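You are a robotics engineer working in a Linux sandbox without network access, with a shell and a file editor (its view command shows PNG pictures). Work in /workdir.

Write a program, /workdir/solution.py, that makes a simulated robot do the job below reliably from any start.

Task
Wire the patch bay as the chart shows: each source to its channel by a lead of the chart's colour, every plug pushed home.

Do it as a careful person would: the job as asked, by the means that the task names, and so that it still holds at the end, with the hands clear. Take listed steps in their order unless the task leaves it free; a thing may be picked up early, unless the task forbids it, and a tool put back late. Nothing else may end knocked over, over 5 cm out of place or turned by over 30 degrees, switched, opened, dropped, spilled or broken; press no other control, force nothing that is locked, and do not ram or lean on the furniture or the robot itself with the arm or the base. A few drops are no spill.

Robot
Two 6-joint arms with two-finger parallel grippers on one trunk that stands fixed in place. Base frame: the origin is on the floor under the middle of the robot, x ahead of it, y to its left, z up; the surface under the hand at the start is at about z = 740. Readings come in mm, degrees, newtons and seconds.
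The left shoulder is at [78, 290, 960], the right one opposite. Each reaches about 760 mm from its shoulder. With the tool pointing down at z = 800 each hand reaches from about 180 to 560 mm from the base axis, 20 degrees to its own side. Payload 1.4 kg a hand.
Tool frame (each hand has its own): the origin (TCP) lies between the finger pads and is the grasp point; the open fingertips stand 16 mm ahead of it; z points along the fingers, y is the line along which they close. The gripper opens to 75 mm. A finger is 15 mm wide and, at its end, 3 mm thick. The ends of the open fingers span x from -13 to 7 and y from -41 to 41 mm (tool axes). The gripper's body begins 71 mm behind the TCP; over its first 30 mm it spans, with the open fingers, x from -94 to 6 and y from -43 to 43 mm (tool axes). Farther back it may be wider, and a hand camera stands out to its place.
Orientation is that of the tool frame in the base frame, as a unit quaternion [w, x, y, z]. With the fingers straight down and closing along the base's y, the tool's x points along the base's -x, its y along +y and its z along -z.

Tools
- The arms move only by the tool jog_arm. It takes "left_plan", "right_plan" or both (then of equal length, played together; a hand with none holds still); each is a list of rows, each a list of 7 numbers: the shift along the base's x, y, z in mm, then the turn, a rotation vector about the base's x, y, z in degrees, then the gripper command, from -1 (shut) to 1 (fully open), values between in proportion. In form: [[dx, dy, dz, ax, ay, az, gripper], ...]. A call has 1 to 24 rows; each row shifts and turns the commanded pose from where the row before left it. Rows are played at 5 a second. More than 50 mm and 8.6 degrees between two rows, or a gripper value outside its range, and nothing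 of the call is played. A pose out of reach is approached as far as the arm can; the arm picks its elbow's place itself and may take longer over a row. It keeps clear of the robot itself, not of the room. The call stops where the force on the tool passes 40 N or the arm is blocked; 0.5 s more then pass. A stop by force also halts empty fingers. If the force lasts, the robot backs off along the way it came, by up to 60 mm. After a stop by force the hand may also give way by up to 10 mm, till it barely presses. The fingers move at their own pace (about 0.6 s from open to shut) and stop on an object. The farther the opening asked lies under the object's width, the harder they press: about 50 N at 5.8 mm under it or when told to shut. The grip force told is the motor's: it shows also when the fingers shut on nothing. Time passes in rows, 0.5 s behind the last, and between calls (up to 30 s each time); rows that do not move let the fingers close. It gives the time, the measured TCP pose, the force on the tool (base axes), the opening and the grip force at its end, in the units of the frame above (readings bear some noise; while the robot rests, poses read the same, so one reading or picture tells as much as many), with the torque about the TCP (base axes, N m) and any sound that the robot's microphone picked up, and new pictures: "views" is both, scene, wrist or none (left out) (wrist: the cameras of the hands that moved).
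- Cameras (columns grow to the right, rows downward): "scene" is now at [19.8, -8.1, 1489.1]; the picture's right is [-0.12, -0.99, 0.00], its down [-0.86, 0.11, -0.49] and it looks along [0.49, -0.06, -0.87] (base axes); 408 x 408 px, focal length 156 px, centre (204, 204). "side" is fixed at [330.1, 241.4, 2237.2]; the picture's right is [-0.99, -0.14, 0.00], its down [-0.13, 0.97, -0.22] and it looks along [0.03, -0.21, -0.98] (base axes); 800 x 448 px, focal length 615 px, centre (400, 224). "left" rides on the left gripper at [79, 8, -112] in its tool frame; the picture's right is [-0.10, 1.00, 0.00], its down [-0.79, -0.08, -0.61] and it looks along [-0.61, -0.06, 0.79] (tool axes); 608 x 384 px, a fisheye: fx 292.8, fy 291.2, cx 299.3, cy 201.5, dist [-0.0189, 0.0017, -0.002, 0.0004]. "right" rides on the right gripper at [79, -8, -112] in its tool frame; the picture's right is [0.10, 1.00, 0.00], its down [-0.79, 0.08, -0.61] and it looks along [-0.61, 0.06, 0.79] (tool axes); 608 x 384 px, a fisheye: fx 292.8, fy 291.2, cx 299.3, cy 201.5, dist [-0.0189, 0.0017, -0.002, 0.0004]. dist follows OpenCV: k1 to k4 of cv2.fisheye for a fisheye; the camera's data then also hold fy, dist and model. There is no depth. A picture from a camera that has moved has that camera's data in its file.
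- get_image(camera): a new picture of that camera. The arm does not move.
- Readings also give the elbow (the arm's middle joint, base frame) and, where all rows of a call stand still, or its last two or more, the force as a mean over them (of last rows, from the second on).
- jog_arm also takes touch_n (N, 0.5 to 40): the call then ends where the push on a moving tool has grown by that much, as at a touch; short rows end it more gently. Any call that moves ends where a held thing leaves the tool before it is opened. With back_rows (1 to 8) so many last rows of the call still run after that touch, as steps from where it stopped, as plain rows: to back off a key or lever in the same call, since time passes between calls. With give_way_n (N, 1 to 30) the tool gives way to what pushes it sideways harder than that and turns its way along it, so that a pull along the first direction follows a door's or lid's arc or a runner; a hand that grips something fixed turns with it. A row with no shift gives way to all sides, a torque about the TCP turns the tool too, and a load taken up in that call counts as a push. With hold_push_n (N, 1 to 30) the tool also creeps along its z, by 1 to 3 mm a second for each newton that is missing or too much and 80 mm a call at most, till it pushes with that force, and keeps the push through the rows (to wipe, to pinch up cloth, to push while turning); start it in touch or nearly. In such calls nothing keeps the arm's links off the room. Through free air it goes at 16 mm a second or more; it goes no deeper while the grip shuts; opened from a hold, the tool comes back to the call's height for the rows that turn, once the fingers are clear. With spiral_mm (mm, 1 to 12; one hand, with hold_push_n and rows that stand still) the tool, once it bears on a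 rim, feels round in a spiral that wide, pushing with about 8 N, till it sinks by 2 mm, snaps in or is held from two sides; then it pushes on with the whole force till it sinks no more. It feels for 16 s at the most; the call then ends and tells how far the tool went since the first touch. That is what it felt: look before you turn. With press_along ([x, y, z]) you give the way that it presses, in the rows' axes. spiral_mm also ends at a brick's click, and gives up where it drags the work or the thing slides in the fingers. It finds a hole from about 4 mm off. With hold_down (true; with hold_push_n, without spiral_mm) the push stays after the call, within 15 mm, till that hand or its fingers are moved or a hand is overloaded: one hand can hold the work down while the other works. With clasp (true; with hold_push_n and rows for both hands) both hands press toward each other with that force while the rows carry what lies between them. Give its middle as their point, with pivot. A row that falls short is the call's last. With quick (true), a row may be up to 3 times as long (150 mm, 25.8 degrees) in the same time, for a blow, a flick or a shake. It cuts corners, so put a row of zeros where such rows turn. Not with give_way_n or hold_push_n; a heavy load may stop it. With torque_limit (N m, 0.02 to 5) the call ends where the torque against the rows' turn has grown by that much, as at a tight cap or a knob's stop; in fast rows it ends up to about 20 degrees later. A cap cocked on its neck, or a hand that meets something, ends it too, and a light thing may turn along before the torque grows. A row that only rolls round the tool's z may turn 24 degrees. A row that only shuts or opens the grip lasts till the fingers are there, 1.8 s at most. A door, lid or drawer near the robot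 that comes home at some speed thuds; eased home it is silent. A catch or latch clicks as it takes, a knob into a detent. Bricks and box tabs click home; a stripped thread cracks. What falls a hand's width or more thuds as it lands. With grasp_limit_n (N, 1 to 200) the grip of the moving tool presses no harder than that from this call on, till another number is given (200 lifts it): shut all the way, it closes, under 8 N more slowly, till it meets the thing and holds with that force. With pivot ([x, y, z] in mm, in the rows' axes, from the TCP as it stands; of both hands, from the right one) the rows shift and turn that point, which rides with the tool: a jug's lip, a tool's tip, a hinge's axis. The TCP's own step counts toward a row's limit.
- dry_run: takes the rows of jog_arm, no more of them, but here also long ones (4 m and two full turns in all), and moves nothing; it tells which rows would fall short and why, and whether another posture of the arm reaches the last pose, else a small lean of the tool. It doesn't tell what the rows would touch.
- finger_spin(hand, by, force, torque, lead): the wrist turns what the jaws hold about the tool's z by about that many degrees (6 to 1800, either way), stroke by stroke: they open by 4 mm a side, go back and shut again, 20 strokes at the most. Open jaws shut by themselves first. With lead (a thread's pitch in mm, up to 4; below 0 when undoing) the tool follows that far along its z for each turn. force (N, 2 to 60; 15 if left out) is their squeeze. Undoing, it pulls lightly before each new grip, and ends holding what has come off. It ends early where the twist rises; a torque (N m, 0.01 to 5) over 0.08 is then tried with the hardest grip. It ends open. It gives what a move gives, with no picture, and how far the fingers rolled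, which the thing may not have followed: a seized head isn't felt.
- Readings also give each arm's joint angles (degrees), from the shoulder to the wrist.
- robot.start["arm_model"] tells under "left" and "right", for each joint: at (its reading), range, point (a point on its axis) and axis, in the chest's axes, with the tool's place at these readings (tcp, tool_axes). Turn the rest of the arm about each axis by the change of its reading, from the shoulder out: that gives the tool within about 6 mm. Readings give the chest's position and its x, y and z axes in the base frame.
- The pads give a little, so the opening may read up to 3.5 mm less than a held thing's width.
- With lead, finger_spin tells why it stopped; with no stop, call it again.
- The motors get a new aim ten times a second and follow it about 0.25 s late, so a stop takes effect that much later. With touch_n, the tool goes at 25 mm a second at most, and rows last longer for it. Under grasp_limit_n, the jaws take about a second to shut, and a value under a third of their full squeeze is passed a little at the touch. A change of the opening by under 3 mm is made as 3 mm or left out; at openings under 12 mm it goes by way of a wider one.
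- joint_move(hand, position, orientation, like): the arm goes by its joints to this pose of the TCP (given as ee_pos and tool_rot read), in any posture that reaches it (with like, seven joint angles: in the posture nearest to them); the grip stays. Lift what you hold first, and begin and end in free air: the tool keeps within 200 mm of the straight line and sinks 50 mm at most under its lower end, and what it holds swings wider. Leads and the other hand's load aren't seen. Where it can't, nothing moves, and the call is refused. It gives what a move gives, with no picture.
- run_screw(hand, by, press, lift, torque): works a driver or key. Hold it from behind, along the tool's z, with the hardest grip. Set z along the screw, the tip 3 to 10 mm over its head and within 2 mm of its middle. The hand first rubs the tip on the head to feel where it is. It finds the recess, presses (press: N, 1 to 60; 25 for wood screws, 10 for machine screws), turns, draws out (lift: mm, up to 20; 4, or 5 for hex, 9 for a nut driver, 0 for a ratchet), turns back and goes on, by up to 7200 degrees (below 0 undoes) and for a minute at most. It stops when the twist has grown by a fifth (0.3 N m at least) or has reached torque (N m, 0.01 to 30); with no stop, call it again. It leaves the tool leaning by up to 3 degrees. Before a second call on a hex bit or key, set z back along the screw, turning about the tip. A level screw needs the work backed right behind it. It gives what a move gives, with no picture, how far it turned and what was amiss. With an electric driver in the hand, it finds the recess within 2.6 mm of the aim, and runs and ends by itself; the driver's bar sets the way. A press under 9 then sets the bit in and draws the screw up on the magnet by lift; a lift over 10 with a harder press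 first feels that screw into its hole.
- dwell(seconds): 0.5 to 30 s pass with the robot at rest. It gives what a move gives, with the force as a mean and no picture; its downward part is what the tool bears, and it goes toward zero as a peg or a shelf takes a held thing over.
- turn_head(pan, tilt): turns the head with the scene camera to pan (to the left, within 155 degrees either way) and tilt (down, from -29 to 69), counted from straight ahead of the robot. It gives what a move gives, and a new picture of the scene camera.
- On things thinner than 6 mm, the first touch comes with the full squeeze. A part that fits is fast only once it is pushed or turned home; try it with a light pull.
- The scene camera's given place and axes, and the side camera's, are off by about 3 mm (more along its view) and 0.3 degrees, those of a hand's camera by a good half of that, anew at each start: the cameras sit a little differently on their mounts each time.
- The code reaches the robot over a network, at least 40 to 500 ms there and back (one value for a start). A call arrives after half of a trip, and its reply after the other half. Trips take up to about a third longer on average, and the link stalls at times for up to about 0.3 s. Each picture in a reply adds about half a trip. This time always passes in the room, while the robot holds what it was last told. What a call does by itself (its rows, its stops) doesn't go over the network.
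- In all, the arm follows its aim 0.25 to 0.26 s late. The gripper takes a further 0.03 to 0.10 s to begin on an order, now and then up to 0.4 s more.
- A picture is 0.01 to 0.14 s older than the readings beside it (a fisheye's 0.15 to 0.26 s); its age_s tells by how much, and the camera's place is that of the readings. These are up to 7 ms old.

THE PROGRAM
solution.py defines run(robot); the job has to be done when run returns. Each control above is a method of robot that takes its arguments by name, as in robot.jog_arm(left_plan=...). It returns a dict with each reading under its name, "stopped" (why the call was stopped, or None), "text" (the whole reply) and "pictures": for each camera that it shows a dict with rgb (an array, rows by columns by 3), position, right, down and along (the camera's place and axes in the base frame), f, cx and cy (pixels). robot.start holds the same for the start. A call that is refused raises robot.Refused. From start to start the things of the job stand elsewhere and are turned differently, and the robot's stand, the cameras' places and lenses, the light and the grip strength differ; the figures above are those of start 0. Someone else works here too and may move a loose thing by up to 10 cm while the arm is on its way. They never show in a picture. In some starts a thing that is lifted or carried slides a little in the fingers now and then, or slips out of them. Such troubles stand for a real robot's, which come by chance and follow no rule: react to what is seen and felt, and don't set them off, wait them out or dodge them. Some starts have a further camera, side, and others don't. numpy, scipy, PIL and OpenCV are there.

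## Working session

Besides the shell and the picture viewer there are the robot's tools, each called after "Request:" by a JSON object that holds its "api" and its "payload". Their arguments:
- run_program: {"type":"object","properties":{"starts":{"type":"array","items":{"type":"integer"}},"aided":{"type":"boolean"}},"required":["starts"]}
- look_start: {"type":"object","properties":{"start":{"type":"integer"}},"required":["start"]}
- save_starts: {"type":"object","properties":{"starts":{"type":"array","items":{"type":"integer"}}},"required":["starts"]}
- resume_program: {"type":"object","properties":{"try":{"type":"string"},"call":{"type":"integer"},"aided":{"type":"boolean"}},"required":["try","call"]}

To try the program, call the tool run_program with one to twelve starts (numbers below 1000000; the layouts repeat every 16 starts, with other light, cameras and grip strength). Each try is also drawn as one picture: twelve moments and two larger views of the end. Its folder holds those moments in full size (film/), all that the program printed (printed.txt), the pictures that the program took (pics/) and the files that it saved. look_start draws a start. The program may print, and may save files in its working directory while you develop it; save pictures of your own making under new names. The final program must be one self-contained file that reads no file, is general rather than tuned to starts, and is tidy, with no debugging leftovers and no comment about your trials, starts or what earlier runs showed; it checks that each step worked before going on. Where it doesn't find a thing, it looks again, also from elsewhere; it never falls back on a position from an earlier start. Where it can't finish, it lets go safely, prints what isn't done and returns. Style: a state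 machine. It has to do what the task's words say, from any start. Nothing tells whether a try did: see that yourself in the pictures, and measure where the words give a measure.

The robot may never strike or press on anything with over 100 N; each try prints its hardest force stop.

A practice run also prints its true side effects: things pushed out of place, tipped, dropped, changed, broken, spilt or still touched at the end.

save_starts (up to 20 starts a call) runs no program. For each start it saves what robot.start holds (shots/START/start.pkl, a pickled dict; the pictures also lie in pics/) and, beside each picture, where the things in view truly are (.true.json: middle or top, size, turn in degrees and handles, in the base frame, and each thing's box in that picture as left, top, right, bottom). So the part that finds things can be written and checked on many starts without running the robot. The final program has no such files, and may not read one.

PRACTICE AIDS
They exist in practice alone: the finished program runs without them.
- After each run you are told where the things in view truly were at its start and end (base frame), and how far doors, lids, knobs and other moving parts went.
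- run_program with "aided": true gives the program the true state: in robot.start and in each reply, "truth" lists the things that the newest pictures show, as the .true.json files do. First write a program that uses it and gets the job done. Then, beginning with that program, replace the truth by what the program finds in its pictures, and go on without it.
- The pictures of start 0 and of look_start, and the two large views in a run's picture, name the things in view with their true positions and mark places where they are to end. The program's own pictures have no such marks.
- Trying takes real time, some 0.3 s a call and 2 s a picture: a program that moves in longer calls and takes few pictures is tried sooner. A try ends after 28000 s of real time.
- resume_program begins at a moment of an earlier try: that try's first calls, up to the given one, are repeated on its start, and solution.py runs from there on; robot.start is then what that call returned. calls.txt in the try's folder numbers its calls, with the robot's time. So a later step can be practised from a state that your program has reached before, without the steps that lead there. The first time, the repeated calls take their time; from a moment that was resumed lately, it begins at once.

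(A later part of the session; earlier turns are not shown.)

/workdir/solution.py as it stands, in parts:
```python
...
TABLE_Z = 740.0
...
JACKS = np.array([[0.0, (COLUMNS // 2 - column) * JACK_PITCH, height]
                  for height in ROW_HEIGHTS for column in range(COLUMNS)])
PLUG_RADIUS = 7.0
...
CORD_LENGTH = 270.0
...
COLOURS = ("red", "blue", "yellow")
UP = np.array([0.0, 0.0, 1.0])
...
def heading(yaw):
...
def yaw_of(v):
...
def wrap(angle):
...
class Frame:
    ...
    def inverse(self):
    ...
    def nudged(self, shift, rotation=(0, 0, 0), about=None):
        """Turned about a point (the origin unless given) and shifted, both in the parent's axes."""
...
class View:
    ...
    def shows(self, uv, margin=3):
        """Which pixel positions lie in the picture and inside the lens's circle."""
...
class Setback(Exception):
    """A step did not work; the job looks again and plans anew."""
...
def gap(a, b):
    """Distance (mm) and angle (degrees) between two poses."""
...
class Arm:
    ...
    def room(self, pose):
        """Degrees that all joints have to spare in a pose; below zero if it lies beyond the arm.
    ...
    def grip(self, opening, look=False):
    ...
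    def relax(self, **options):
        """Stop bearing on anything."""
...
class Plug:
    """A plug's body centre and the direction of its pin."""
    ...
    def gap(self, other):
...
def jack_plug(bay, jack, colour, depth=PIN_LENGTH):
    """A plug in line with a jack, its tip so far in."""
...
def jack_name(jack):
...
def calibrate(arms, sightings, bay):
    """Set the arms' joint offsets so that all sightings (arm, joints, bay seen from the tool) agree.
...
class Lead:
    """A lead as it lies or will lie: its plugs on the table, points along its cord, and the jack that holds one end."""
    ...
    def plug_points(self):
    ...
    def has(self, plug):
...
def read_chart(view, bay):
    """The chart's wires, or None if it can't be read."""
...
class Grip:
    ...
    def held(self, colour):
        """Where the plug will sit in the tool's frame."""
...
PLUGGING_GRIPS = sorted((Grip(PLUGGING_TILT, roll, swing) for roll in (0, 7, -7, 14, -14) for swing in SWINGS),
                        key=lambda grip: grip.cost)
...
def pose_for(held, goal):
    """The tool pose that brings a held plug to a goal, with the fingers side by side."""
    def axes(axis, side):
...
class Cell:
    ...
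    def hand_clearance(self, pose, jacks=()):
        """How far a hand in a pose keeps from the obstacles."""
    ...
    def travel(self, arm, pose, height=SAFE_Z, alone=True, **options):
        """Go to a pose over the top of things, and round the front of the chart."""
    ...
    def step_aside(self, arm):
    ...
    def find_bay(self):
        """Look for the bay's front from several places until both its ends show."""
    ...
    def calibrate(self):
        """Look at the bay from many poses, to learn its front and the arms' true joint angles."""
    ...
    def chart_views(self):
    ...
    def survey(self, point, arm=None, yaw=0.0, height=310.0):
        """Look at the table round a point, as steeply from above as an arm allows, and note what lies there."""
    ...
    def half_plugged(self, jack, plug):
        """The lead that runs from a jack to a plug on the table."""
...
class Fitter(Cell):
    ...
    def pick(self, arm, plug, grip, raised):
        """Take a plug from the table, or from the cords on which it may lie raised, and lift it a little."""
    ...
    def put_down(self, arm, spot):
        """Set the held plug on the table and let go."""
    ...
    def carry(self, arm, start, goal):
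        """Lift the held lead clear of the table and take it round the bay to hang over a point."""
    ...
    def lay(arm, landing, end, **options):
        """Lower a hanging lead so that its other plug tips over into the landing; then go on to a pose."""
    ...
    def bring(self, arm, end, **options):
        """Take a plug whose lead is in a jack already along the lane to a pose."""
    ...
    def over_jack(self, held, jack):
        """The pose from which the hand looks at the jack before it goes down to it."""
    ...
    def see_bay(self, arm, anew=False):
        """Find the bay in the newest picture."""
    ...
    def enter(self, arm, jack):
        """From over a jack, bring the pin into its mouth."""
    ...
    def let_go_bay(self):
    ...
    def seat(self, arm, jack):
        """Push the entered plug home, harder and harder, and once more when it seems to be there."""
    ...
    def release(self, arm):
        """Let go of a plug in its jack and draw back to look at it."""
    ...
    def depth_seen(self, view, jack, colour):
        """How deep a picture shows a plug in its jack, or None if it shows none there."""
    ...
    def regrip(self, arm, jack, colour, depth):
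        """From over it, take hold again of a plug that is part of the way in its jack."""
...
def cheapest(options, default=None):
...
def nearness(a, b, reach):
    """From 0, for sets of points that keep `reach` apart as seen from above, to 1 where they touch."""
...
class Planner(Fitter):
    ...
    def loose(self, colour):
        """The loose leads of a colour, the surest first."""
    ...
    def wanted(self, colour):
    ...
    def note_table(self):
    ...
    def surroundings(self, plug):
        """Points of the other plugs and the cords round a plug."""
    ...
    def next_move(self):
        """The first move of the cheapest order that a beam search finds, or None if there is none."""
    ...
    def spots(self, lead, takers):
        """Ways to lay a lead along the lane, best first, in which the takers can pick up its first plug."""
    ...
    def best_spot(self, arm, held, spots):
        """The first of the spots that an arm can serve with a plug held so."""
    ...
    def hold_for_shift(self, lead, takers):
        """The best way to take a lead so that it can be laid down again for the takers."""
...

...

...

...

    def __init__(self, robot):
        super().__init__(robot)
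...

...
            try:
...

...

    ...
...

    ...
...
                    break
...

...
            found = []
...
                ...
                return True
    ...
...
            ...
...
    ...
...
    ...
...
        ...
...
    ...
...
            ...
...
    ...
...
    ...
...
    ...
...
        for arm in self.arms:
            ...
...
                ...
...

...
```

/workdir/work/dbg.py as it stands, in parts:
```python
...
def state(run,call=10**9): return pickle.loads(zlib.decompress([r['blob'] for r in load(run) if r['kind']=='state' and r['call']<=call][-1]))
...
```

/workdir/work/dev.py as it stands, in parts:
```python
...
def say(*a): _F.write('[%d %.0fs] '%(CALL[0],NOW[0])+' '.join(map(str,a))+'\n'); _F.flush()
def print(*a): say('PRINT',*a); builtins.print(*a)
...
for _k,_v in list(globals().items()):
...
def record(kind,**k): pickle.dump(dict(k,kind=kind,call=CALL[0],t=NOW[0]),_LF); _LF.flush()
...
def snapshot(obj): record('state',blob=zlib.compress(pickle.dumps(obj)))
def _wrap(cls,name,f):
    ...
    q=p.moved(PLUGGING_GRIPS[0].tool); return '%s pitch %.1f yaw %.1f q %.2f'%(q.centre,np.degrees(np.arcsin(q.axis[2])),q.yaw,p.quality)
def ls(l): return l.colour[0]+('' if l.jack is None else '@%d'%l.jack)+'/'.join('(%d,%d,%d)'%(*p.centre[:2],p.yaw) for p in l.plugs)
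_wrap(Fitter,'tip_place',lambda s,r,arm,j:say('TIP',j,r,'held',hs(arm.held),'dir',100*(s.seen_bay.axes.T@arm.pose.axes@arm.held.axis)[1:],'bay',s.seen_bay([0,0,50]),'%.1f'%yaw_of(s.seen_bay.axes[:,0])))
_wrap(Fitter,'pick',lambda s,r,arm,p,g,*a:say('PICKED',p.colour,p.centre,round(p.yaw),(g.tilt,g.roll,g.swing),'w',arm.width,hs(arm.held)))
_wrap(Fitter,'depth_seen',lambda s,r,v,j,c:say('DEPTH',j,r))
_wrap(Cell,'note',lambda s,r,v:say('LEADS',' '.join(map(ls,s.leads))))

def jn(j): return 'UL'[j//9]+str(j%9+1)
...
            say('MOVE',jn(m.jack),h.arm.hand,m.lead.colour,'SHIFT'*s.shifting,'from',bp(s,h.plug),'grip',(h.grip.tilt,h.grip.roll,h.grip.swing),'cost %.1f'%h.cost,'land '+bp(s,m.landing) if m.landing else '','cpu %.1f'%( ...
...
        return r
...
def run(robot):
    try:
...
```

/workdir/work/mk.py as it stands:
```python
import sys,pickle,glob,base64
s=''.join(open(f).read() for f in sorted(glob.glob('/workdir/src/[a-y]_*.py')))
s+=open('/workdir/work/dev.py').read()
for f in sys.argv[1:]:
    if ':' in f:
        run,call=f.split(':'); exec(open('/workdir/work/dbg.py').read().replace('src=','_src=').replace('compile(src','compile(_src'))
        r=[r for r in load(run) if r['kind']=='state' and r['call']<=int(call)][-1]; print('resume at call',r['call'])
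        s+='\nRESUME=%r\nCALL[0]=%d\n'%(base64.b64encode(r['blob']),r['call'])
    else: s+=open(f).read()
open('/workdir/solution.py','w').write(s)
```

View /workdir/work/m.png

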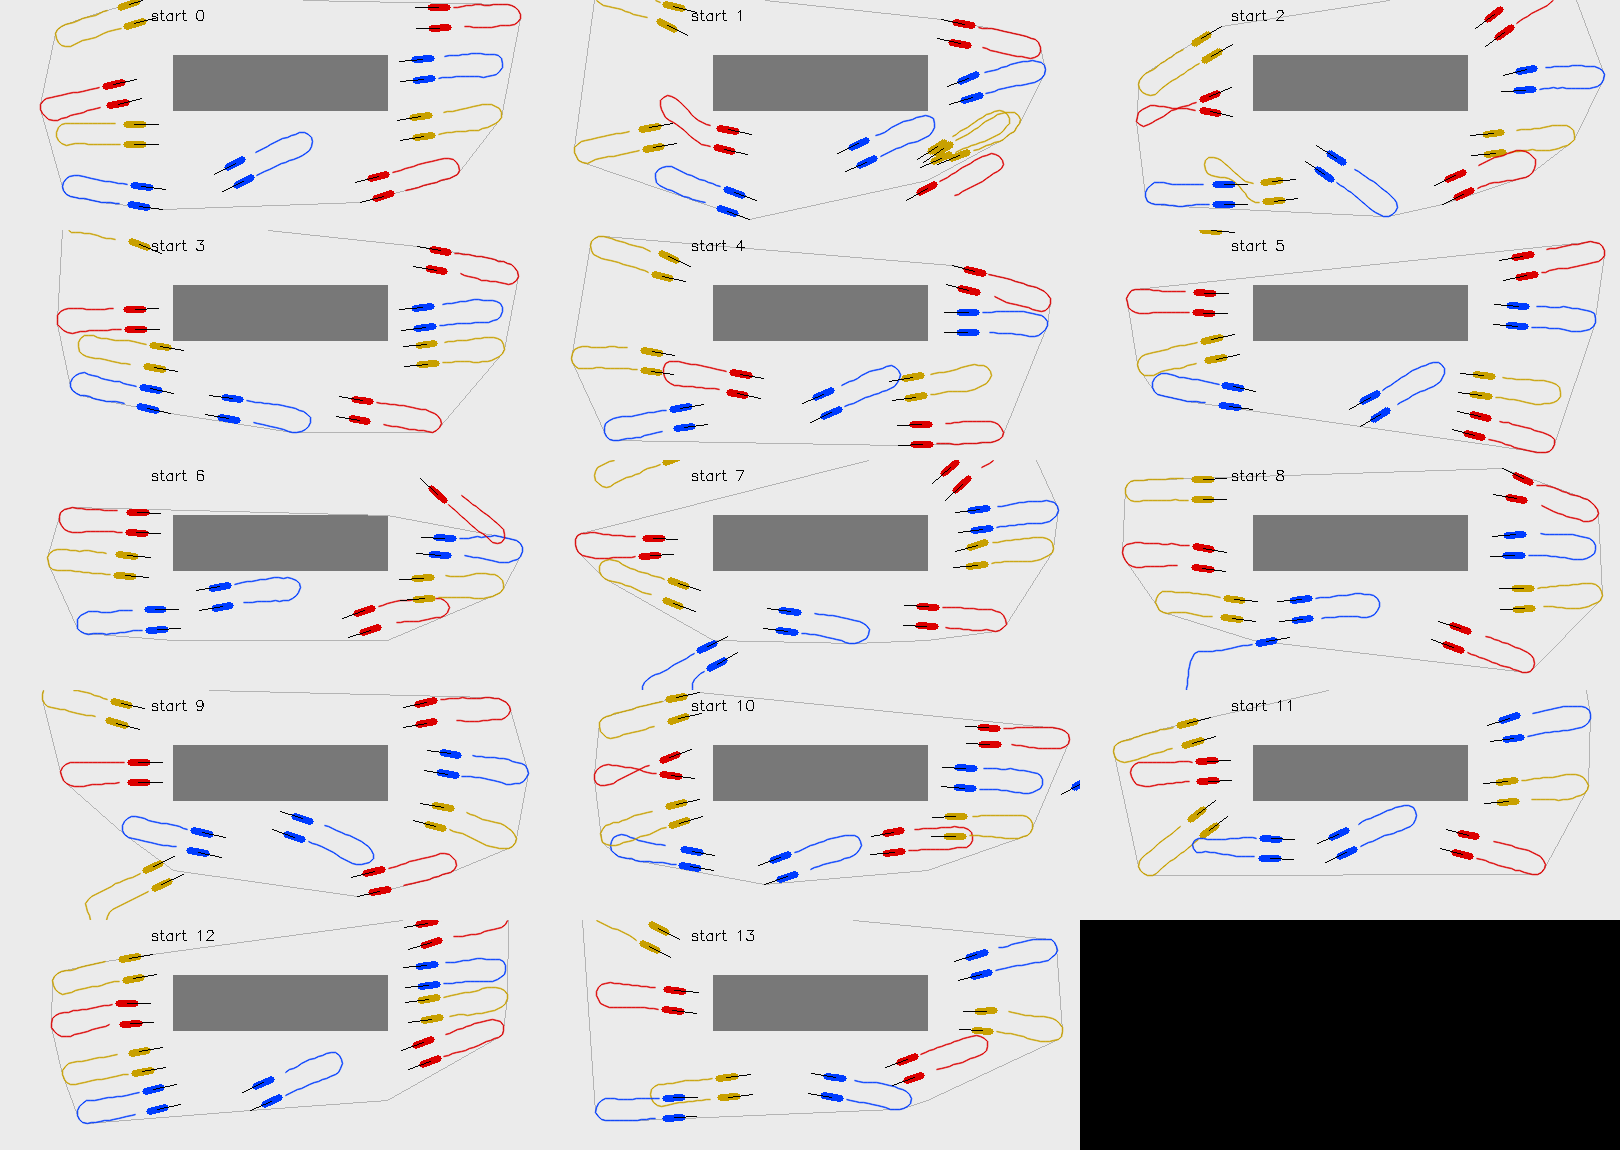

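```bash
cd /workdir && ls src && cat > src/k_job.py <<'EOF'


# ---------------------------------------------------------------------------
# The job, as a state machine
# ---------------------------------------------------------------------------

State = enum.Enum("State", "FIND_BAY READ_CHART SEARCH PLAN PICK CARRY SHIFT ENTER SEAT CHECK REGRIP INSPECT RECOVER FINISH")


class Job(Planner):
    """Each state is a method that does one step, checks it and names the next state."""

    MOST_SETBACKS = 70
    MOST_TRIES = 9                  # moves toward one jack
    # Places in the bay's frame from which the table is searched: first these, then those of the next row.
    SEARCH_POINTS = (((-110, -80), (-130, -320), (20, -340), (170, -340), (-110, 110), (-130, 320), (20, 340), (170, 340)),
                     ((-60, -440), (100, -450), (260, -320), (-170, -180), (-170, 200), (-60, 480), (100, 480), (260, 340)))

    def __init__(self, robot):
        super().__init__(robot)
        self.state = State.FIND_BAY
        self.failed_state = None
        self.setbacks = 0
        self.counts = collections.Counter()
        self.move_in_hand = None
        self.arm = self.right
        self.depths = {}            # how deep each plug was last seen in its jack

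    def run(self):
        while self.state is not State.FINISH:
            try:
                self.state = getattr(self, self.state.name.lower() + "_state")()
            except (Setback, self.arm.robot.Refused) as setback:
                print(f"{self.state.name}: {setback}")
                self.setbacks += 1
                if self.state is not State.RECOVER:
                    self.failed_state = self.state
                self.state = State.RECOVER if self.setbacks < self.MOST_SETBACKS else State.FINISH
        self.finish()

    def again(self, *what):
        """Count one more try at something."""
        self.counts[what] += 1
        return self.counts[what]

    # -- getting to know the place

    def find_bay_state(self):
        if self.again("bay") > 4:
            return State.FINISH
        self.find_bay()
        self.calibrate()
        return State.READ_CHART

    def read_chart_state(self):
        if self.again("chart") > 3:
            return State.FINISH
        readings = []
        for view in self.chart_views():
            chart = read_chart(view, self.bay)
            if chart is not None and chart in readings:
                self.chart = chart
                return State.SEARCH
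            readings.append(chart)
        raise Setback("no two pictures of the chart gave the same reading")

    def all_found(self):
        return all(sum(len(lead.plugs) == 2 for lead in self.loose(colour)) >= self.wanted(colour) for colour in COLOURS)

    def search_state(self):
        """Look over the table, and again at every plug that was seen without its fellow."""
        turn_by = (0, 35, -35)[(self.again("search") - 1) % 3]
        for points in self.SEARCH_POINTS:
            for x, y in points:
                if self.all_found():
                    break
                self.survey(self.bay([x, y, 0]), yaw=turn_by)
            for lead in sorted(self.leads, key=lambda lead: -lead.plugs[0].quality):
                for yaw in (turn_by, turn_by + 40):
                    if lead in self.leads and lead.jack is None and len(lead.plugs) == 1 and not self.all_found():
                        self.survey(lead.plugs[0].boot - 25 * lead.plugs[0].axis, yaw=yaw)
        if self.table is None:
            self.note_table()
        return State.PLAN

    def find_mate(self, jack, expected):
        """Find the free plug of the lead that is in a jack: a plug of its colour that wasn't lying there before."""
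        colour, anchor = self.filled[jack], jack_plug(self.bay, jack, self.filled[jack])
        self.leads = [lead for lead in self.leads if lead.jack != jack]
        before = list(self.leads)
        lane = [self.bay([self.LANE, JACKS[jack, 1] + y, 0]) for y in (0, 200, -200)]
        lane.sort(key=lambda point: np.linalg.norm(point - expected))
        for yaw, point in [(0, expected), (35, expected), (-35, expected)] + list(itertools.product((0, 35, -35), lane)):
            self.survey(point, self.arm if yaw == 0 else None, yaw)
            found = []
            for lead in self.leads:
                for plug in lead.plugs:
                    if (lead.jack is None and lead.colour == colour and plug.gap(anchor) < CORD_LENGTH + 50
                            and not any(old.has(plug) and len(old.plugs) + (old.jack is not None) == 2 for old in before)):
                        doubt = np.linalg.norm(plug.centre - expected) / 100 + 4 * (1 - plug.quality) + 2 * (len(lead.plugs) - 1)
                        found.append((doubt, lead, plug))
            doubt, lead, plug = cheapest(found, (np.inf, None, None))
            if doubt < (2.2 if point is expected else 4.5):
                self.leads = [old for old in self.leads if old is not lead] + [self.half_plugged(jack, plug)]
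                return True
        return False

    # -- choosing

    def give_up(self, jack):
        self.dropped.update(wire for wire in self.chart if jack in wire[:2])

    def plan_state(self):
        for wire in self.wires_left:
            if wire.channel in self.filled and not any(lead.jack == wire.channel for lead in self.leads):
                expected = self.mates.get(wire.channel, self.bay([self.LANE, JACKS[wire.channel, 1], 0]))
                if not self.find_mate(wire.channel, expected) and self.again("mate", wire) > 1:
                    self.give_up(wire.channel)
                return State.PLAN
        move = self.next_move()
        if move is None:
            return State.INSPECT
        if self.again("move", move.jack) > self.MOST_TRIES or not move.takers:
            self.give_up(move.jack)
            return State.PLAN
        if not move.lead.plugs:
            self.again("move", move.jack)
            return State.SEARCH
        self.shifting = move.hold is None
        self.current = move._replace(hold=self.hold_for_shift(move.lead, move.takers)) if self.shifting else move
        if np.isinf(self.current.hold.cost):
            self.forget(move.lead)
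            return State.PLAN
        self.arm = self.current.hold.arm
        return State.PICK

    def forget(self, lead, point=None):
        """Drop what is known of a lead, and look for it where it was or near a point."""
        self.leads = [other for other in self.leads if other is not lead]
        point = lead.plug_points.mean(0) if point is None else point
        if lead.jack is not None:
            self.mates[lead.jack] = point
            return
        for yaw in (0, 35):
            self.survey(point, yaw=yaw)
            if self.all_found():
                break

    # -- moving a plug

    def pick_state(self):
        lead, (_, arm, plug, grip) = self.current.lead, self.current.hold
        raised = nearness(Lead(plug.colour, [plug], lead.cord).plug_points, self.surroundings(plug), 9) > 0
        self.pick(arm, plug, grip, raised)
        self.leads = [other for other in self.leads if other is not lead]
        return State.SHIFT if self.shifting else State.CARRY

    def carry_state(self):
        arm, move = self.arm, self.current
        end = self.over_jack(arm.held, move.jack)
        if move.lead.jack is None:
            self.carry(arm, move.lead.points.mean(0), move.landing.tip)
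            self.lay(arm, move.landing, end, look=True)
            self.mates[move.jack] = move.landing.centre
        else:
            self.bring(arm, end, look=True)
        return State.ENTER

    def shift_state(self):
        """Lay the held lead down where an arm that reaches its jack can take it well."""
        arm, lead = self.arm, self.current.lead
        _, laid = self.best_spot(arm, arm.held, self.spots(lead, self.current.takers))
        if laid is None:
            raise Setback("there is no place to lay the lead")
        above = pose_for(arm.held, laid.plugs[0]).nudged(45 * UP)
        if lead.jack is None:
            start = lead.points.mean(0) if self.failed_state is None else arm.pose(arm.held.boot)
            self.carry(arm, start, laid.plugs[1].tip)
            self.lay(arm, laid.plugs[1], above, rest=0)
        else:
            self.bring(arm, above, rest=0)
        self.put_down(arm, laid.plugs[0])
        if lead.jack is None:
            self.survey(laid.plug_points.mean(0))
        self.forget(lead, laid.plugs[0].centre)
        return State.PLAN

    # -- plugging in

    def enter_state(self):
        self.enter(self.arm, self.current.jack)
        return State.SEAT

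    def seat_state(self):
        self.seat(self.arm, self.current.jack)
        return State.CHECK

    def check_state(self):
        """Let go, and see from above whether the plug is home."""
        arm, jack, colour = self.arm, self.current.jack, self.current.lead.colour
        if arm.held is not None:
            self.release(arm)
        else:
            self.travel(arm, self.over_jack(PLUGGING_GRIPS[0].held(colour), jack), look=True)
        self.see_bay(arm, anew=True)
        depth = self.depth_seen(arm.view, jack, colour)
        if depth is None:
            if self.again("check", jack) % 3:
                return State.CHECK
            self.filled.pop(jack, None)
            raise Setback(f"no plug shows in {jack_name(jack)}")
        self.filled[jack], self.depths[jack] = colour, depth
        return State.REGRIP if depth < self.HOME_DEPTH and self.again("seat", jack) <= 3 else State.PLAN

    def regrip_state(self):
        jack = self.current.jack
        self.regrip(self.arm, jack, self.filled[jack], self.depths[jack])
        return State.SEAT

    def inspect_state(self):
        return State.FINISH

    # -- setbacks and the end

    def recover_state(self):
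        """Get the hands free of whatever they bear on, and go on from what is true now."""
        arm, failed = self.arm, self.failed_state
        if self.holder is not None:
            arm.relax()
            self.let_go_bay()
        if failed in (State.SEAT, State.REGRIP):
            self.release(arm)
            return State.CHECK
        if failed in (State.PICK, State.CARRY, State.SHIFT, State.ENTER, State.CHECK):
            move = self.current
            self.failures.append(move.hold)
            arm.relax()
            if arm.held is not None and arm.width > 9 and failed is not State.SHIFT:
                if failed is State.ENTER:
                    arm.move(arm.pose.nudged(self.bay.axes @ [-25, 0, 0]), arm.pose.nudged(self.bay.axes @ [-30, 0, 50]), speed=15)
                    if self.again("enter", move.jack) % 2:
                        arm.move(self.over_jack(arm.held, move.jack), look=True)
                        return State.ENTER
                return State.SHIFT
            where = arm.pose(move.hold.grip.held("red").boot) * [1, 1, 0] + TABLE_Z * UP
            if arm.held is not None and arm.width > 9:
                self.drop_gently(arm)
            arm.held = None
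            arm.grip(max(arm.opening, 26.0))
            arm.move(arm.pose.nudged(max(TABLE_Z + 120 - arm.pose.origin[2], 1) * UP), speed=20, rest=0)
            self.forget(move.lead, None if failed is State.PICK else where)
            return State.PLAN
        return failed

    def drop_gently(self, arm):
        """Lower the held plug to the table in the lane, and let go."""
        y = self.bay.inverse(arm.pose.origin)[1]
        for yaw in sorted(range(-180, 180, 20), key=lambda yaw: abs(wrap(yaw - yaw_of(arm.pose.axes @ arm.held.axis)))):
            spot = Plug(arm.held.colour, self.bay([self.LANE, y, PLUG_RADIUS]), heading(yaw))
            pose = pose_for(arm.held, spot)
            if arm.room(pose) > 0 and self.hand_clearance(pose) > 6:
                return self.put_down(arm, spot)

    def finish(self):
        """Leave both hands clear, and tell what isn't done."""
        for arm in self.arms:
            try:
                arm.relax()
                if arm.held is not None and arm.width > 9:
                    self.drop_gently(arm)
                self.step_aside(arm)
            except (Setback, arm.robot.Refused) as setback:
                print(f"FINISH: {setback}")
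        faults = [] if self.chart else ["the bay and its chart couldn't be read"]
        for wire in self.chart:
            for jack in wire[:2]:
                if jack not in self.filled:
                    faults.append(f"{jack_name(jack)} lacks its {wire.colour} plug")
                elif self.depths[jack] < self.HOME_DEPTH:
                    faults.append(f"the plug in {jack_name(jack)} isn't home")
        print("Not done: " + "; ".join(faults) if faults else "The bay is wired as the chart shows.")


def run(robot):
    Job(robot).run()
EOF
python3 - <<'EOF'
p='/workdir/src/k_job.py'; s=open(p).read()
s=s.replace("        self.move_in_hand = None\n","        self.current = None         # the move that is under way\n        self.shifting = False\n        self.mates = {}             # where the free plug of a lead in a jack is expected\n")
s=s.replace("        self.shifting = move.hold is None\n","        self.shifting, self.failed_state = move.hold is None, None\n")
open(p,'w').write(s)
p='/workdir/work/dev.py'; s=open(p).read()
s=s.replace("lambda s,r,v,b,j,c:say('DEPTH',j,r)","lambda s,r,v,j,c:say('DEPTH',j,r)").replace("lambda s,r,arm,p,g:say('PICKED'","lambda s,r,arm,p,g,*a:say('PICKED'")
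s=s.replace("def ls(l): return l.colour[0]+","def ls(l): return l.colour[0]+('' if l.jack is None else '@%d'%l.jack)+")
s+='''
def jn(j): return 'UL'[j//9]+str(j%9+1)
def bp(s,p): return '(%d,%d,%d)'%(*s.bay.inverse(p.centre)[:2],wrap(p.yaw-yaw_of(s.bay.axes[:,0])))
def _state(name):
    old=getattr(Job,name)
    def wrapped(s):
        if name in('plan_state','enter_state','check_state','inspect_state','recover_state','search_state'): snapshot(s)
        t=time.process_time(); say('STATE',name); r=old(s)
        if name=='plan_state' and r is State.PICK:
            m=s.current; h=m.hold
            say('MOVE',jn(m.jack),h.arm.hand,m.lead.colour,'SHIFT'*s.shifting,'from',bp(s,h.plug),'grip',(h.grip.tilt,h.grip.roll,h.grip.swing),'cost %.1f'%h.cost,'land '+bp(s,m.landing) if m.landing else '','cpu %.1f'%(time.process_time()-t))
        if name=='read_chart_state': say('CHART',s.chart,s.bay.origin,yaw_of(s.bay.axes[:,0]))
        return r
    setattr(Job,name,wrapped)
for _n in [n for n in dir(Job) if n.endswith('_state')]: _state(_n)
_wrap(Job,'find_mate',lambda s,r,j,e:say('MATE',jn(j),r,'expected',s.bay.inverse(e)[:2],[bp(s,l.plugs[0]) for l in s.leads if l.jack==j]))
def run(robot):
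    try:
        if 'RESUME' in globals():
            job=pickle.loads(zlib.decompress(base64.b64decode(RESUME)))
            for a in job.arms: a.robot=robot
        else: job=Job(robot)
        job.run(); say('END bay',job.bay.origin,job.seen_bay.origin,'setbacks',job.setbacks)
    except Exception: say('CRASH',traceback.format_exc()[-1500:]); builtins.print('CRASH')
'''
s=s.replace("if isinstance(_v,type) and _v.__module__==__name__: _v.__module__='sol'; setattr(_m,_k,_v)","if isinstance(_v,type) and (_v.__module__==__name__ or _k in('State','Wire','Hold','Move')): _v.__module__='sol'; setattr(_m,_k,_v)")
open(p,'w').write(s)
EOF
python3 work/mk.py && python3 -m pyflakes solution.py 2>/dev/null | head; python3 -c "import ast;ast.parse(open('/workdir/solution.py').read())"; df -h /workdir | tail -1; du -sh runs/014_start1/*
```

```text
a_base.py
b_arm.py
c_plug.py
d_bay.py
e_table.py
f_chart.py
g_grip.py
h_cell.py
i_fitter.py
j_plan.py
/dev/vda        252G  2.7G   79G   4% /
4.0K	runs/014_start1/calls.txt
2.6M	runs/014_start1/film
1.4M	runs/014_start1/film.png
7.3M	runs/014_start1/log.pkl
16K	runs/014_start1/out.txt
16M	runs/014_start1/pics
0	runs/014_start1/printed.txt
76K	runs/014_start1/solution.py
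```

Request:
{"api": "run_program", "payload": {"starts": [0,3]}}

```text
start 0: the program ran to its end; ended at 2806 s after 1175 calls; force stops 1, the hardest at 40 N; side effects: none; picture: runs/016_start0/film.png
truly, at the start (base frame, mm): red patch lead middle [504.0, 341.0, 743.0]; red patch plug middle [540.0, 241.0, 747.0], turned 129.0 degrees; red patch plug middle [501.0, 234.0, 747.0], turned 145.0 degrees; red patch lead middle [337.0, -376.0, 743.0]; red patch plug middle [333.0, -269.0, 747.0], turned 132.0 degrees; red patch plug middle [294.0, -278.0, 747.0], turned 159.0 degrees; red patch lead middle [636.0, -510.0, 743.0]; red patch plug middle [659.0, -406.0, 747.0], turned 117.0 degrees; red patch plug middle [620.0, -404.0, 747.0], turned 144.0 degrees; blue patch lead middle [337.0, 304.0, 743.0]; blue patch plug middle [335.0, 197.0, 747.0], turned 0.0 degrees; blue patch plug middle [296.0, 205.0, 747.0], turned 110.0 degrees; blue patch lead middle [541.0, -471.0, 743.0]; blue patch plug middle [562.0, -367.0, 747.0], turned 15.0 degrees; blue patch plug middle [522.0, -366.0, 747.0], turned 108.0 degrees; blue patch lead middle [392.0, -82.0, 743.0]
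truly, at the end (base frame, mm): red patch lead middle [382.0, 77.0, 752.0]; red patch plug middle [481.0, 94.0, 774.0], turned -96.0 degrees; red patch plug middle [410.0, 166.0, 747.0], turned -3.0 degrees; red patch lead middle [380.0, 80.0, 782.0]; red patch plug middle [481.0, 94.0, 810.0], turned 79.0 degrees; red patch plug middle [480.0, 50.0, 774.0], turned -91.0 degrees; red patch lead middle [327.0, 137.0, 748.0]; red patch plug middle [386.0, -16.0, 749.0], turned 109.0 degrees; red patch plug middle [357.0, 299.0, 747.0], turned -30.0 degrees; blue patch lead middle [351.0, -107.0, 779.0]; blue patch plug middle [472.0, -126.0, 774.0], turned -88.0 degrees; blue patch plug middle [365.0, 22.0, 747.0], turned -6.0 degrees; blue patch lead middle [539.0, -471.0, 743.0]; blue patch plug middle [562.0, -367.0, 747.0], turned 5.0 degrees; blue patch plug middle [522.0, -366.0, 747.0], turned 7.0 degrees; blue patch lead middle [378.0, -159.0, 780.0]
ght arm can't reach [338. 267. 901.]
RECOVER: the right arm can't reach [338. 267. 901.]
RECOVER: the right arm can't reach [338. 267. 901.]
RECOVER: the right arm can't reach [338. 267. 901.]
RECOVER: the right arm can't reach [338. 267. 901.]
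RECOVER: the right arm can't reach [338. 267. 901.]
RECOVER: the right arm can't reach [338. 267. 901.]
RECOVER: the right arm can't reach [338. 267. 901.]
RECOVER: the right arm can't reach [338. 267. 901.]
RECOVER: the right arm can't reach [338. 267. 901.]
RECOVER: the right arm can't reach [338. 267. 901.]
RECOVER: the right arm can't reach [338. 267. 901.]
RECOVER: the right arm can't reach [338. 267. 901.]
RECOVER: the right arm can't reach [338. 267. 901.]
RECOVER: the right arm can't reach [338. 267. 901.]
RECOVER: the right arm can't reach [338. 267. 901.]
RECOVER: the right arm can't reach [338. 267. 901.]
RECOVER: the right arm can't reach [338. 267. 901.]
RECOVER: the right arm can't reach [338. 267. 901.]
RECOVER: the right arm can't reach [338. 267. 901.]
RECOVER: the right arm can't reach [338. 267. 901.]
RECOVER: the right arm can't reach [338. 267. 901.]
RECOVER: the right arm can't reach [338. 267. 901.]
RECOVER: the right arm can't reach [339. 268. 902.]
RECOVER: the right arm can't reach [338. 267. 901.]
RECOVER: the right arm can't reach [338. 267. 901.]
RECOVER: the right arm can't reach [338. 267. 901.]
RECOVER: the right arm can't reach [338. 267. 901.]
RECOVER: the right arm can't reach [338. 267. 901.]
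RECOVER: the right arm can't reach [338. 267. 901.]
RECOVER: the right arm can't reach [338. 267. 901.]
RECOVER: the right arm can't reach [338. 267. 901.]
RECOVER: the right arm can't reach [338. 267. 901.]
RECOVER: the right arm can't reach [338. 267. 901.]
RECOVER: the right arm can't reach [338. 267. 901.]
RECOVER: the right arm can't reach [338. 267. 901.]
RECOVER: the right arm can't reach [338. 267. 901.]
RECOVER: the right arm can't reach [338. 267. 901.]
RECOVER: the right arm can't reach [338. 267. 901.]
RECOVER: the right arm can't reach [338. 267. 901.]
RECOVER: the right arm can't reach [338. 267. 901.]
Not done: source 2 lacks its red plug; channel 4 lacks its red plug; source 3 lacks its red plug; source 4 lacks its blue plug; source 5 lacks its blue plug; channel 3 lacks its blue plug; source 7 lacks its yellow plug; channel 5 lacks its yellow plug; source 8 lacks its yellow plug; channel 9 lacks its yellow plug; source 9 lacks its yellow plug; channel 7 lacks its yellow plug

start 3: the program ran to its end; ended at 694 s after 357 calls; force stops 0; side effects: none; picture: runs/016_start3/film.png
truly, at the start (base frame, mm): red patch lead middle [514.0, 350.0, 743.0]; red patch plug middle [540.0, 247.0, 747.0], turned 50.0 degrees; red patch plug middle [500.0, 244.0, 747.0], turned 168.0 degrees; red patch lead middle [329.0, -291.0, 743.0]; red patch plug middle [369.0, -191.0, 747.0], turned 108.0 degrees; red patch plug middle [330.0, -184.0, 747.0], turned 135.0 degrees; red patch lead middle [625.0, -451.0, 743.0]; red patch plug middle [667.0, -352.0, 747.0], turned 106.0 degrees; red patch plug middle [628.0, -344.0, 747.0], turned 133.0 degrees; blue patch lead middle [385.0, 324.0, 743.0]; blue patch plug middle [382.0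, 218.0, 747.0], turned -7.0 degrees; blue patch plug middle [343.0, 224.0, 747.0], turned 155.0 degrees; blue patch lead middle [542.0, -421.0, 743.0]; blue patch plug middle [553.0, -315.0, 747.0], turned 20.0 degrees; blue patch plug middle [514.0, -318.0, 747.0], turned 113.0 degrees; blue patch lead middle [334.0, -35.0, 743.0]
truly, at the end (base frame, mm): red patch lead middle [514.0, 350.0, 743.0]; red patch plug middle [540.0, 247.0, 747.0], turned 50.0 degrees; red patch plug middle [500.0, 244.0, 747.0], turned 168.0 degrees; red patch lead middle [357.0, 141.0, 756.0]; red patch plug middle [468.0, 138.0, 774.0], turned -89.0 degrees; red patch plug middle [350.0, 32.0, 747.0], turned 174.0 degrees; red patch lead middle [625.0, -451.0, 743.0]; red patch plug middle [667.0, -352.0, 747.0], turned 106.0 degrees; red patch plug middle [628.0, -344.0, 747.0], turned 133.0 degrees; blue patch lead middle [385.0, 324.0, 743.0]; blue patch plug middle [382.0, 218.0, 747.0], turned -7.0 degrees; blue patch plug middle [343.0, 224.0, 747.0], turned 115.0 degrees; blue patch lead middle [542.0, -421.0, 743.0]; blue patch plug middle [553.0, -315.0, 747.0], turned 20.0 degrees; blue patch plug middle [514.0, -318.0, 747.0], turned 113.0 degrees; blue patch lead middle [387.0, -3.0, 780.0]
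]
RECOVER: the right arm can't reach [403. 154. 860.]
RECOVER: the right arm can't reach [403. 154. 860.]
RECOVER: the right arm can't reach [403. 154. 860.]
RECOVER: the right arm can't reach [403. 154. 860.]
RECOVER: the right arm can't reach [403. 154. 860.]
RECOVER: the right arm can't reach [403. 154. 860.]
RECOVER: the right arm can't reach [403. 154. 860.]
RECOVER: the right arm can't reach [403. 154. 860.]
RECOVER: the right arm can't reach [403. 154. 860.]
RECOVER: the right arm can't reach [403. 154. 860.]
RECOVER: the right arm can't reach [403. 154. 860.]
RECOVER: the right arm can't reach [403. 154. 860.]
RECOVER: the right arm can't reach [403. 154. 860.]
RECOVER: the right arm can't reach [403. 154. 860.]
RECOVER: the right arm can't reach [403. 154. 860.]
RECOVER: the right arm can't reach [403. 154. 860.]
RECOVER: the right arm can't reach [403. 154. 860.]
RECOVER: the right arm can't reach [403. 154. 860.]
RECOVER: the right arm can't reach [403. 154. 860.]
RECOVER: the right arm can't reach [403. 154. 860.]
RECOVER: the right arm can't reach [403. 154. 860.]
RECOVER: the right arm can't reach [403. 154. 860.]
RECOVER: the right arm can't reach [403. 154. 860.]
RECOVER: the right arm can't reach [403. 154. 860.]
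RECOVER: the right arm can't reach [403. 154. 860.]
RECOVER: the right arm can't reach [403. 154. 860.]
RECOVER: the right arm can't reach [403. 154. 860.]
RECOVER: the right arm can't reach [403. 154. 860.]
RECOVER: the right arm can't reach [403. 154. 860.]
RECOVER: the right arm can't reach [403. 154. 860.]
RECOVER: the right arm can't reach [403. 154. 860.]
RECOVER: the right arm can't reach [403. 154. 860.]
RECOVER: the right arm can't reach [403. 154. 860.]
RECOVER: the right arm can't reach [403. 154. 860.]
RECOVER: the right arm can't reach [403. 154. 860.]
RECOVER: the right arm can't reach [403. 154. 860.]
RECOVER: the right arm can't reach [403. 154. 860.]
RECOVER: the right arm can't reach [403. 154. 860.]
RECOVER: the right arm can't reach [403. 154. 860.]
Not done: source 1 lacks its red plug; channel 2 lacks its red plug; source 2 lacks its red plug; channel 4 lacks its red plug; source 3 lacks its red plug; channel 1 lacks its red plug; source 4 lacks its blue plug; channel 6 lacks its blue plug; source 6 lacks its blue plug; channel 8 lacks its blue plug; source 7 lacks its yellow plug; source 8 lacks its yellow plug; channel 9 lacks its yellow plug; source 9 lacks its yellow plug; channel 7 lacks its yellow plug
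```

```bash
cd /workdir && for r in runs/016*; do echo $r; grep -h "MOVE\|MATE\|DEPTH\|PRINT\|CRASH\|END\|Error" $r/out.txt | cut -c1-200; done
```

```text
runs/016_start0
[23 84s] MOVE L8 right blue  from (-143,71,116) grip (42.0, 0, 0) cost 0.0 land (-125,103,88) cpu 1.2
[47 157s] PRINT SEAT: the right arm: stopped in row 11 (right hand): the arm was blocked; the commanded pose is now the measured one
[55 174s] DEPTH 16 30.710308091686954
[56 178s] MATE L8 True expected [-125.  103.] ['(-75,-56,84)']
[56 178s] MOVE L6 left blue  from (-158,286,-98) grip (42.0, 0, 0) cost 0.2 land (-125,191,88) cpu 0.8
[122 339s] PRINT ENTER: the plug didn't find channel 6
[181 473s] PRINT ENTER: the plug didn't find channel 6
[196 520s] MOVE L6 left blue  from (-141,58,-109) grip (42.0, 0, 0) cost 0.0 land (-125,191,88) cpu 0.9
[262 680s] PRINT ENTER: the plug didn't find channel 6
[321 815s] PRINT ENTER: the plug didn't find channel 6
[337 867s] MOVE L1 left red  from (34,340,-90) grip (42.0, 0, 0) cost 0.0 land (-134,336,72) cpu 1.0
[400 1031s] PRINT SEAT: the left arm: stopped in row 11 (left hand): the arm was blocked; the commanded pose is now the measured one
[408 1048s] DEPTH 9 31.255542637187943
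[409 1052s] MATE L1 True expected [-135.  336.] ['(-109,233,71)']
[409 1052s] MOVE L2 right red  from (-172,-207,104) grip (42.0, 0, -20) cost 3.1 land (-135,-28,-72) cpu 0.9
[485 1244s] DEPTH 10 30.28123391096375
[487 1252s] MATE L2 True expected [-135.  -28.] ['(-142,-16,-61)']
[487 1252s] MOVE U1 left red  from (-142,-16,-61) grip (42.0, 0, 0) cost 0.0  cpu 0.7
[520 1340s] PRINT SEAT: the left arm: stopped in row 10 (left hand): the arm was blocked; the commanded pose is now the measured one
[528 1357s] DEPTH 0 31.56400344619982
[528 1357s] MOVE L6 left blue  from (-138,73,-124) grip (42.0, 0, 20) cost 2.6 land (-135,51,60) cpu 0.7
[592 1521s] PRINT ENTER: the plug didn't find channel 6
[651 1667s] PRINT ENTER: the plug didn't find channel 6
[667 1712s] MOVE L6 right blue  from (-156,-232,-67) grip (42.0, 0, 0) cost 1.7 land (-135,51,60) cpu 0.7
[742 1901s] DEPTH 14 30.683048070471443
[743 1904s] MATE L6 True expected [-135.   51.] ['(-126,80,58)']
[743 1904s] MOVE U6 right blue  from (-75,-56,84) grip (42.0, 0, -20) cost 4.2  cpu 0.6
[810 2070s] PRINT SEAT: the right arm: stopped in row 7 (right hand): the force on the tool passed its limit at 40 N (the readings are from after the stop); the commanded pose is now the measured one
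[818 2092s] DEPTH 5 30.236307464529432
[818 2092s] MOVE L4 right red  from (153,-325,88) grip (42.0, -7, -20) cost 1.6 land (-125,-191,-87) cpu 0.5
[820 2099s] PRINT PICK: the red plug isn't where it was
[826 2111s] MOVE L4 right red  from (162,-320,86) grip (42.0, -14, -10) cost 2.4 land (-125,-191,-87) cpu 0.5
[892 2272s] PRINT ENTER: the plug didn't find channel 4
[951 2406s] PRINT ENTER: the plug didn't find channel 4
[965 2447s] MOVE L4 right red  from (-102,5,38) grip (42.0, 0, 0) cost 0.0 land (-125,-191,-87) cpu 0.5
[981 2492s] PRINT ENTER: the red plug doesn't show between the fingers
[990 2513s] PRINT ENTER: the red plug doesn't show between the fingers
[1004 2551s] MOVE L4 right red  from (-142,363,78) grip (42.0, 0, 0) cost 0.0 land (-125,-191,-87) cpu 0.5
[1007 2562s] PRINT PICK: the red plug isn't where it was
[1010 2566s] PRINT RECOVER: the right arm can't reach [337. 265. 900.]
[1013 2570s] PRINT RECOVER: the right arm can't reach [338. 266. 901.]
[1016 2574s] PRINT RECOVER: the right arm can't reach [338. 267. 901.]
[1019 2579s] PRINT RECOVER: the right arm can't reach [339. 268. 902.]
[1022 2583s] PRINT RECOVER: the right arm can't reach [338. 267. 901.]
[1025 2587s] PRINT RECOVER: the right arm can't reach [337. 265. 899.]
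[1028 2592s] PRINT RECOVER: the right arm can't reach [338. 267. 901.]
[1031 2596s] PRINT RECOVER: the right arm can't reach [338. 267. 901.]
[1034 2600s] PRINT RECOVER: the right arm can't reach [338. 267. 901.]
[1037 2604s] PRINT RECOVER: the right arm can't reach [338. 267. 901.]
[1040 2609s] PRINT RECOVER: the right arm can't reach [338. 267. 901.]
[1043 2613s] PRINT RECOVER: the right arm can't reach [338. 267. 901.]
[1046 2618s] PRINT RECOVER: the right arm can't reach [338. 267. 901.]
[1049 2622s] PRINT RECOVER: the right arm can't reach [338. 267. 901.]
[1052 2626s] PRINT RECOVER: the right arm can't reach [338. 267. 901.]
[1055 2630s] PRINT RECOVER: the right arm can't reach [338. 267. 901.]
[1058 2635s] PRINT RECOVER: the right arm can't reach [338. 267. 901.]
[1061 2639s] PRINT RECOVER: the right arm can't reach [338. 267. 901.]
[1064 2643s] PRINT RECOVER: the right arm can't reach [338. 267. 901.]
[1067 2648s] PRINT RECOVER: the right arm can't reach [338. 267. 901.]
[1070 2652s] PRINT RECOVER: the right arm can't reach [338. 267. 901.]
[1073 2656s] PRINT RECOVER: the right arm can't reach [338. 267. 901.]
[1076 2660s] PRINT RECOVER: the right arm can't reach [338. 267. 901.]
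[1079 2665s] PRINT RECOVER: the right arm can't reach [338. 267. 901.]
[1082 2669s] PRINT RECOVER: the right arm can't reach [338. 267. 901.]
[1085 2674s] PRINT RECOVER: the right arm can't reach [338. 267. 901.]
[1088 2678s] PRINT RECOVER: the right arm can't reach [338. 267. 901.]
[1091 2682s] PRINT RECOVER: the right arm can't reach [338. 267. 901.]
[1094 2686s] PRINT RECOVER: the right arm can't reach [338. 267. 901.]
[1097 2691s] PRINT RECOVER: the right arm can't reach [338. 267. 901.]
[1100 2695s] PRINT RECOVER: the right arm can't reach [338. 267. 901.]
[1103 2699s] PRINT RECOVER: the right arm can't reach [338. 267. 901.]
[1106 2704s] PRINT RECOVER: the right arm can't reach [338. 267. 901.]
[1109 2708s] PRINT RECOVER: the right arm can't reach [338. 267. 901.]
[1112 2712s] PRINT RECOVER: the right arm can't reach [338. 267. 901.]
[1115 2716s] PRINT RECOVER: the right arm can't reach [338. 267. 901.]
[1118 2721s] PRINT RECOVER: the right arm can't reach [339. 268. 902.]
[1121 2725s] PRINT RECOVER: the right arm can't reach [338. 267. 901.]
[1124 2729s] PRINT RECOVER: the right arm can't reach [338. 267. 901.]
[1127 2734s] PRINT RECOVER: the right arm can't reach [338. 267. 901.]
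[1130 2738s] PRINT RECOVER: the right arm can't reach [338. 267. 901.]
[1133 2742s] PRINT RECOVER: the right arm can't reach [338. 267. 901.]
[1136 2746s] PRINT RECOVER: the right arm can't reach [338. 267. 901.]
[1139 2751s] PRINT RECOVER: the right arm can't reach [338. 267. 901.]
[1142 2755s] PRINT RECOVER: the right arm can't reach [338. 267. 901.]
[1145 2759s] PRINT RECOVER: the right arm can't reach [338. 267. 901.]
[1148 2764s] PRINT RECOVER: the right arm can't reach [338. 267. 901.]
[1151 2768s] PRINT RECOVER: the right arm can't reach [338. 267. 901.]
[1154 2772s] PRINT RECOVER: the right arm can't reach [338. 267. 901.]
[1157 2777s] PRINT RECOVER: the right arm can't reach [338. 267. 901.]
[1160 2781s] PRINT RECOVER: the right arm can't reach [338. 267. 901.]
[1163 2785s] PRINT RECOVER: the right arm can't reach [338. 267. 901.]
[1166 2790s] PRINT RECOVER: the right arm can't reach [338. 267. 901.]
[1169 2794s] PRINT RECOVER: the right arm can't reach [338. 267. 901.]
[1175 2806s] PRINT Not done: source 2 lacks its red plug; channel 4 lacks its red plug; source 3 lacks its red plug; source 4 lacks its blue plug; source 5 lacks its blue plug; channel 3 lacks its blu
[1175 2806s] END bay [469.3 -89.7 740. ] [469.2 -82.7 741. ] setbacks 70
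runs/016_start3
[23 82s] MOVE L3 right blue  from (-112,88,83) grip (42.0, 0, 0) cost 0.0 land (-135,-7,-60) cpu 1.2
[52 160s] DEPTH 11 31.057998909333605
[53 164s] MATE L3 True expected [-135.   -7.] ['(-120,2,-101)']
[53 164s] MOVE L5 left yellow  from (-54,257,-97) grip (42.0, 0, 0) cost 0.0 land (-125,235,88) cpu 0.9
[84 246s] DEPTH 13 29.735024373308534
[85 249s] MATE L5 True expected [-125.  235.] ['(-157,159,82)']
[85 249s] MOVE U5 left blue  from (-120,2,-101) grip (42.0, 0, 0) cost 3.0  cpu 0.8
[110 315s] DEPTH 4 30.861526249698215
[110 315s] MOVE L1 right red  from (-123,-161,79) grip (42.0, 0, 0) cost 0.0 land (-125,-59,-88) cpu 0.7
[144 406s] PRINT CHECK: the right arm can't reach [380. 153. 832.]
[147 409s] PRINT RECOVER: the right arm can't reach [404. 156. 860.]
[150 413s] PRINT RECOVER: the right arm can't reach [403. 154. 860.]
[153 417s] PRINT RECOVER: the right arm can't reach [403. 154. 860.]
[156 421s] PRINT RECOVER: the right arm can't reach [403. 154. 860.]
[159 425s] PRINT RECOVER: the right arm can't reach [403. 154. 860.]
[162 429s] PRINT RECOVER: the right arm can't reach [403. 154. 860.]
[165 433s] PRINT RECOVER: the right arm can't reach [403. 154. 860.]
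[168 437s] PRINT RECOVER: the right arm can't reach [403. 154. 860.]
[171 441s] PRINT RECOVER: the right arm can't reach [403. 154. 860.]
[174 445s] PRINT RECOVER: the right arm can't reach [403. 154. 860.]
[177 449s] PRINT RECOVER: the right arm can't reach [403. 154. 860.]
[180 453s] PRINT RECOVER: the right arm can't reach [403. 154. 860.]
[183 457s] PRINT RECOVER: the right arm can't reach [403. 154. 860.]
[186 461s] PRINT RECOVER: the right arm can't reach [403. 154. 860.]
[189 465s] PRINT RECOVER: the right arm can't reach [403. 155. 860.]
[192 469s] PRINT RECOVER: the right arm can't reach [403. 154. 860.]
[195 473s] PRINT RECOVER: the right arm can't reach [403. 154. 860.]
[198 477s] PRINT RECOVER: the right arm can't reach [403. 154. 860.]
[201 481s] PRINT RECOVER: the right arm can't reach [403. 154. 860.]
[204 485s] PRINT RECOVER: the right arm can't reach [403. 154. 860.]
[207 489s] PRINT RECOVER: the right arm can't reach [403. 154. 860.]
[210 493s] PRINT RECOVER: the right arm can't reach [403. 154. 860.]
[213 497s] PRINT RECOVER: the right arm can't reach [403. 154. 860.]
[216 501s] PRINT RECOVER: the right arm can't reach [403. 154. 860.]
[219 505s] PRINT RECOVER: the right arm can't reach [403. 154. 860.]
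[222 509s] PRINT RECOVER: the right arm can't reach [403. 154. 860.]
[225 514s] PRINT RECOVER: the right arm can't reach [403. 154. 860.]
[228 518s] PRINT RECOVER: the right arm can't reach [403. 154. 860.]
[231 522s] PRINT RECOVER: the right arm can't reach [403. 154. 860.]
[234 526s] PRINT RECOVER: the right arm can't reach [403. 154. 860.]
[237 530s] PRINT RECOVER: the right arm can't reach [403. 154. 860.]
[240 534s] PRINT RECOVER: the right arm can't reach [403. 154. 860.]
[243 538s] PRINT RECOVER: the right arm can't reach [403. 154. 860.]
[246 542s] PRINT RECOVER: the right arm can't reach [403. 154. 860.]
[249 546s] PRINT RECOVER: the right arm can't reach [403. 154. 860.]
[252 550s] PRINT RECOVER: the right arm can't reach [403. 154. 860.]
[255 554s] PRINT RECOVER: the right arm can't reach [403. 154. 860.]
[258 558s] PRINT RECOVER: the right arm can't reach [403. 154. 860.]
[261 562s] PRINT RECOVER: the right arm can't reach [403. 154. 860.]
[264 566s] PRINT RECOVER: the right arm can't reach [403. 154. 860.]
[267 570s] PRINT RECOVER: the right arm can't reach [403. 154. 860.]
[270 574s] PRINT RECOVER: the right arm can't reach [403. 154. 860.]
[273 578s] PRINT RECOVER: the right arm can't reach [403. 154. 860.]
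[276 582s] PRINT RECOVER: the right arm can't reach [403. 154. 860.]
[279 586s] PRINT RECOVER: the right arm can't reach [403. 154. 860.]
[282 590s] PRINT RECOVER: the right arm can't reach [403. 154. 860.]
[285 594s] PRINT RECOVER: the right arm can't reach [403. 154. 860.]
[288 598s] PRINT RECOVER: the right arm can't reach [403. 154. 860.]
[291 602s] PRINT RECOVER: the right arm can't reach [403. 154. 860.]
[294 606s] PRINT RECOVER: the right arm can't reach [403. 154. 860.]
[297 610s] PRINT RECOVER: the right arm can't reach [403. 154. 860.]
[300 614s] PRINT RECOVER: the right arm can't reach [403. 154. 860.]
[303 618s] PRINT RECOVER: the right arm can't reach [403. 154. 860.]
[306 622s] PRINT RECOVER: the right arm can't reach [403. 154. 860.]
[309 626s] PRINT RECOVER: the right arm can't reach [403. 154. 860.]
[312 630s] PRINT RECOVER: the right arm can't reach [403. 154. 860.]
[315 634s] PRINT RECOVER: the right arm can't reach [403. 154. 860.]
[318 638s] PRINT RECOVER: the right arm can't reach [403. 154. 860.]
[321 642s] PRINT RECOVER: the right arm can't reach [403. 154. 860.]
[324 646s] PRINT RECOVER: the right arm can't reach [403. 154. 860.]
[327 650s] PRINT RECOVER: the right arm can't reach [403. 154. 860.]
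[330 654s] PRINT RECOVER: the right arm can't reach [403. 154. 860.]
[333 658s] PRINT RECOVER: the right arm can't reach [403. 154. 860.]
[336 662s] PRINT RECOVER: the right arm can't reach [403. 154. 860.]
[339 666s] PRINT RECOVER: the right arm can't reach [403. 154. 860.]
[342 670s] PRINT RECOVER: the right arm can't reach [403. 154. 860.]
[345 674s] PRINT RECOVER: the right arm can't reach [403. 154. 860.]
[348 678s] PRINT RECOVER: the right arm can't reach [403. 154. 860.]
[351 682s] PRINT RECOVER: the right arm can't reach [403. 154. 860.]
[357 694s] PRINT Not done: source 1 lacks its red plug; channel 2 lacks its red plug; source 2 lacks its red plug; channel 4 lacks its red plug; source 3 lacks its red plug; channel 1 lacks its red pl
[357 694s] END bay [487.2 -34.5 740. ] [483.4 -33.3 738.3] setbacks 70
```

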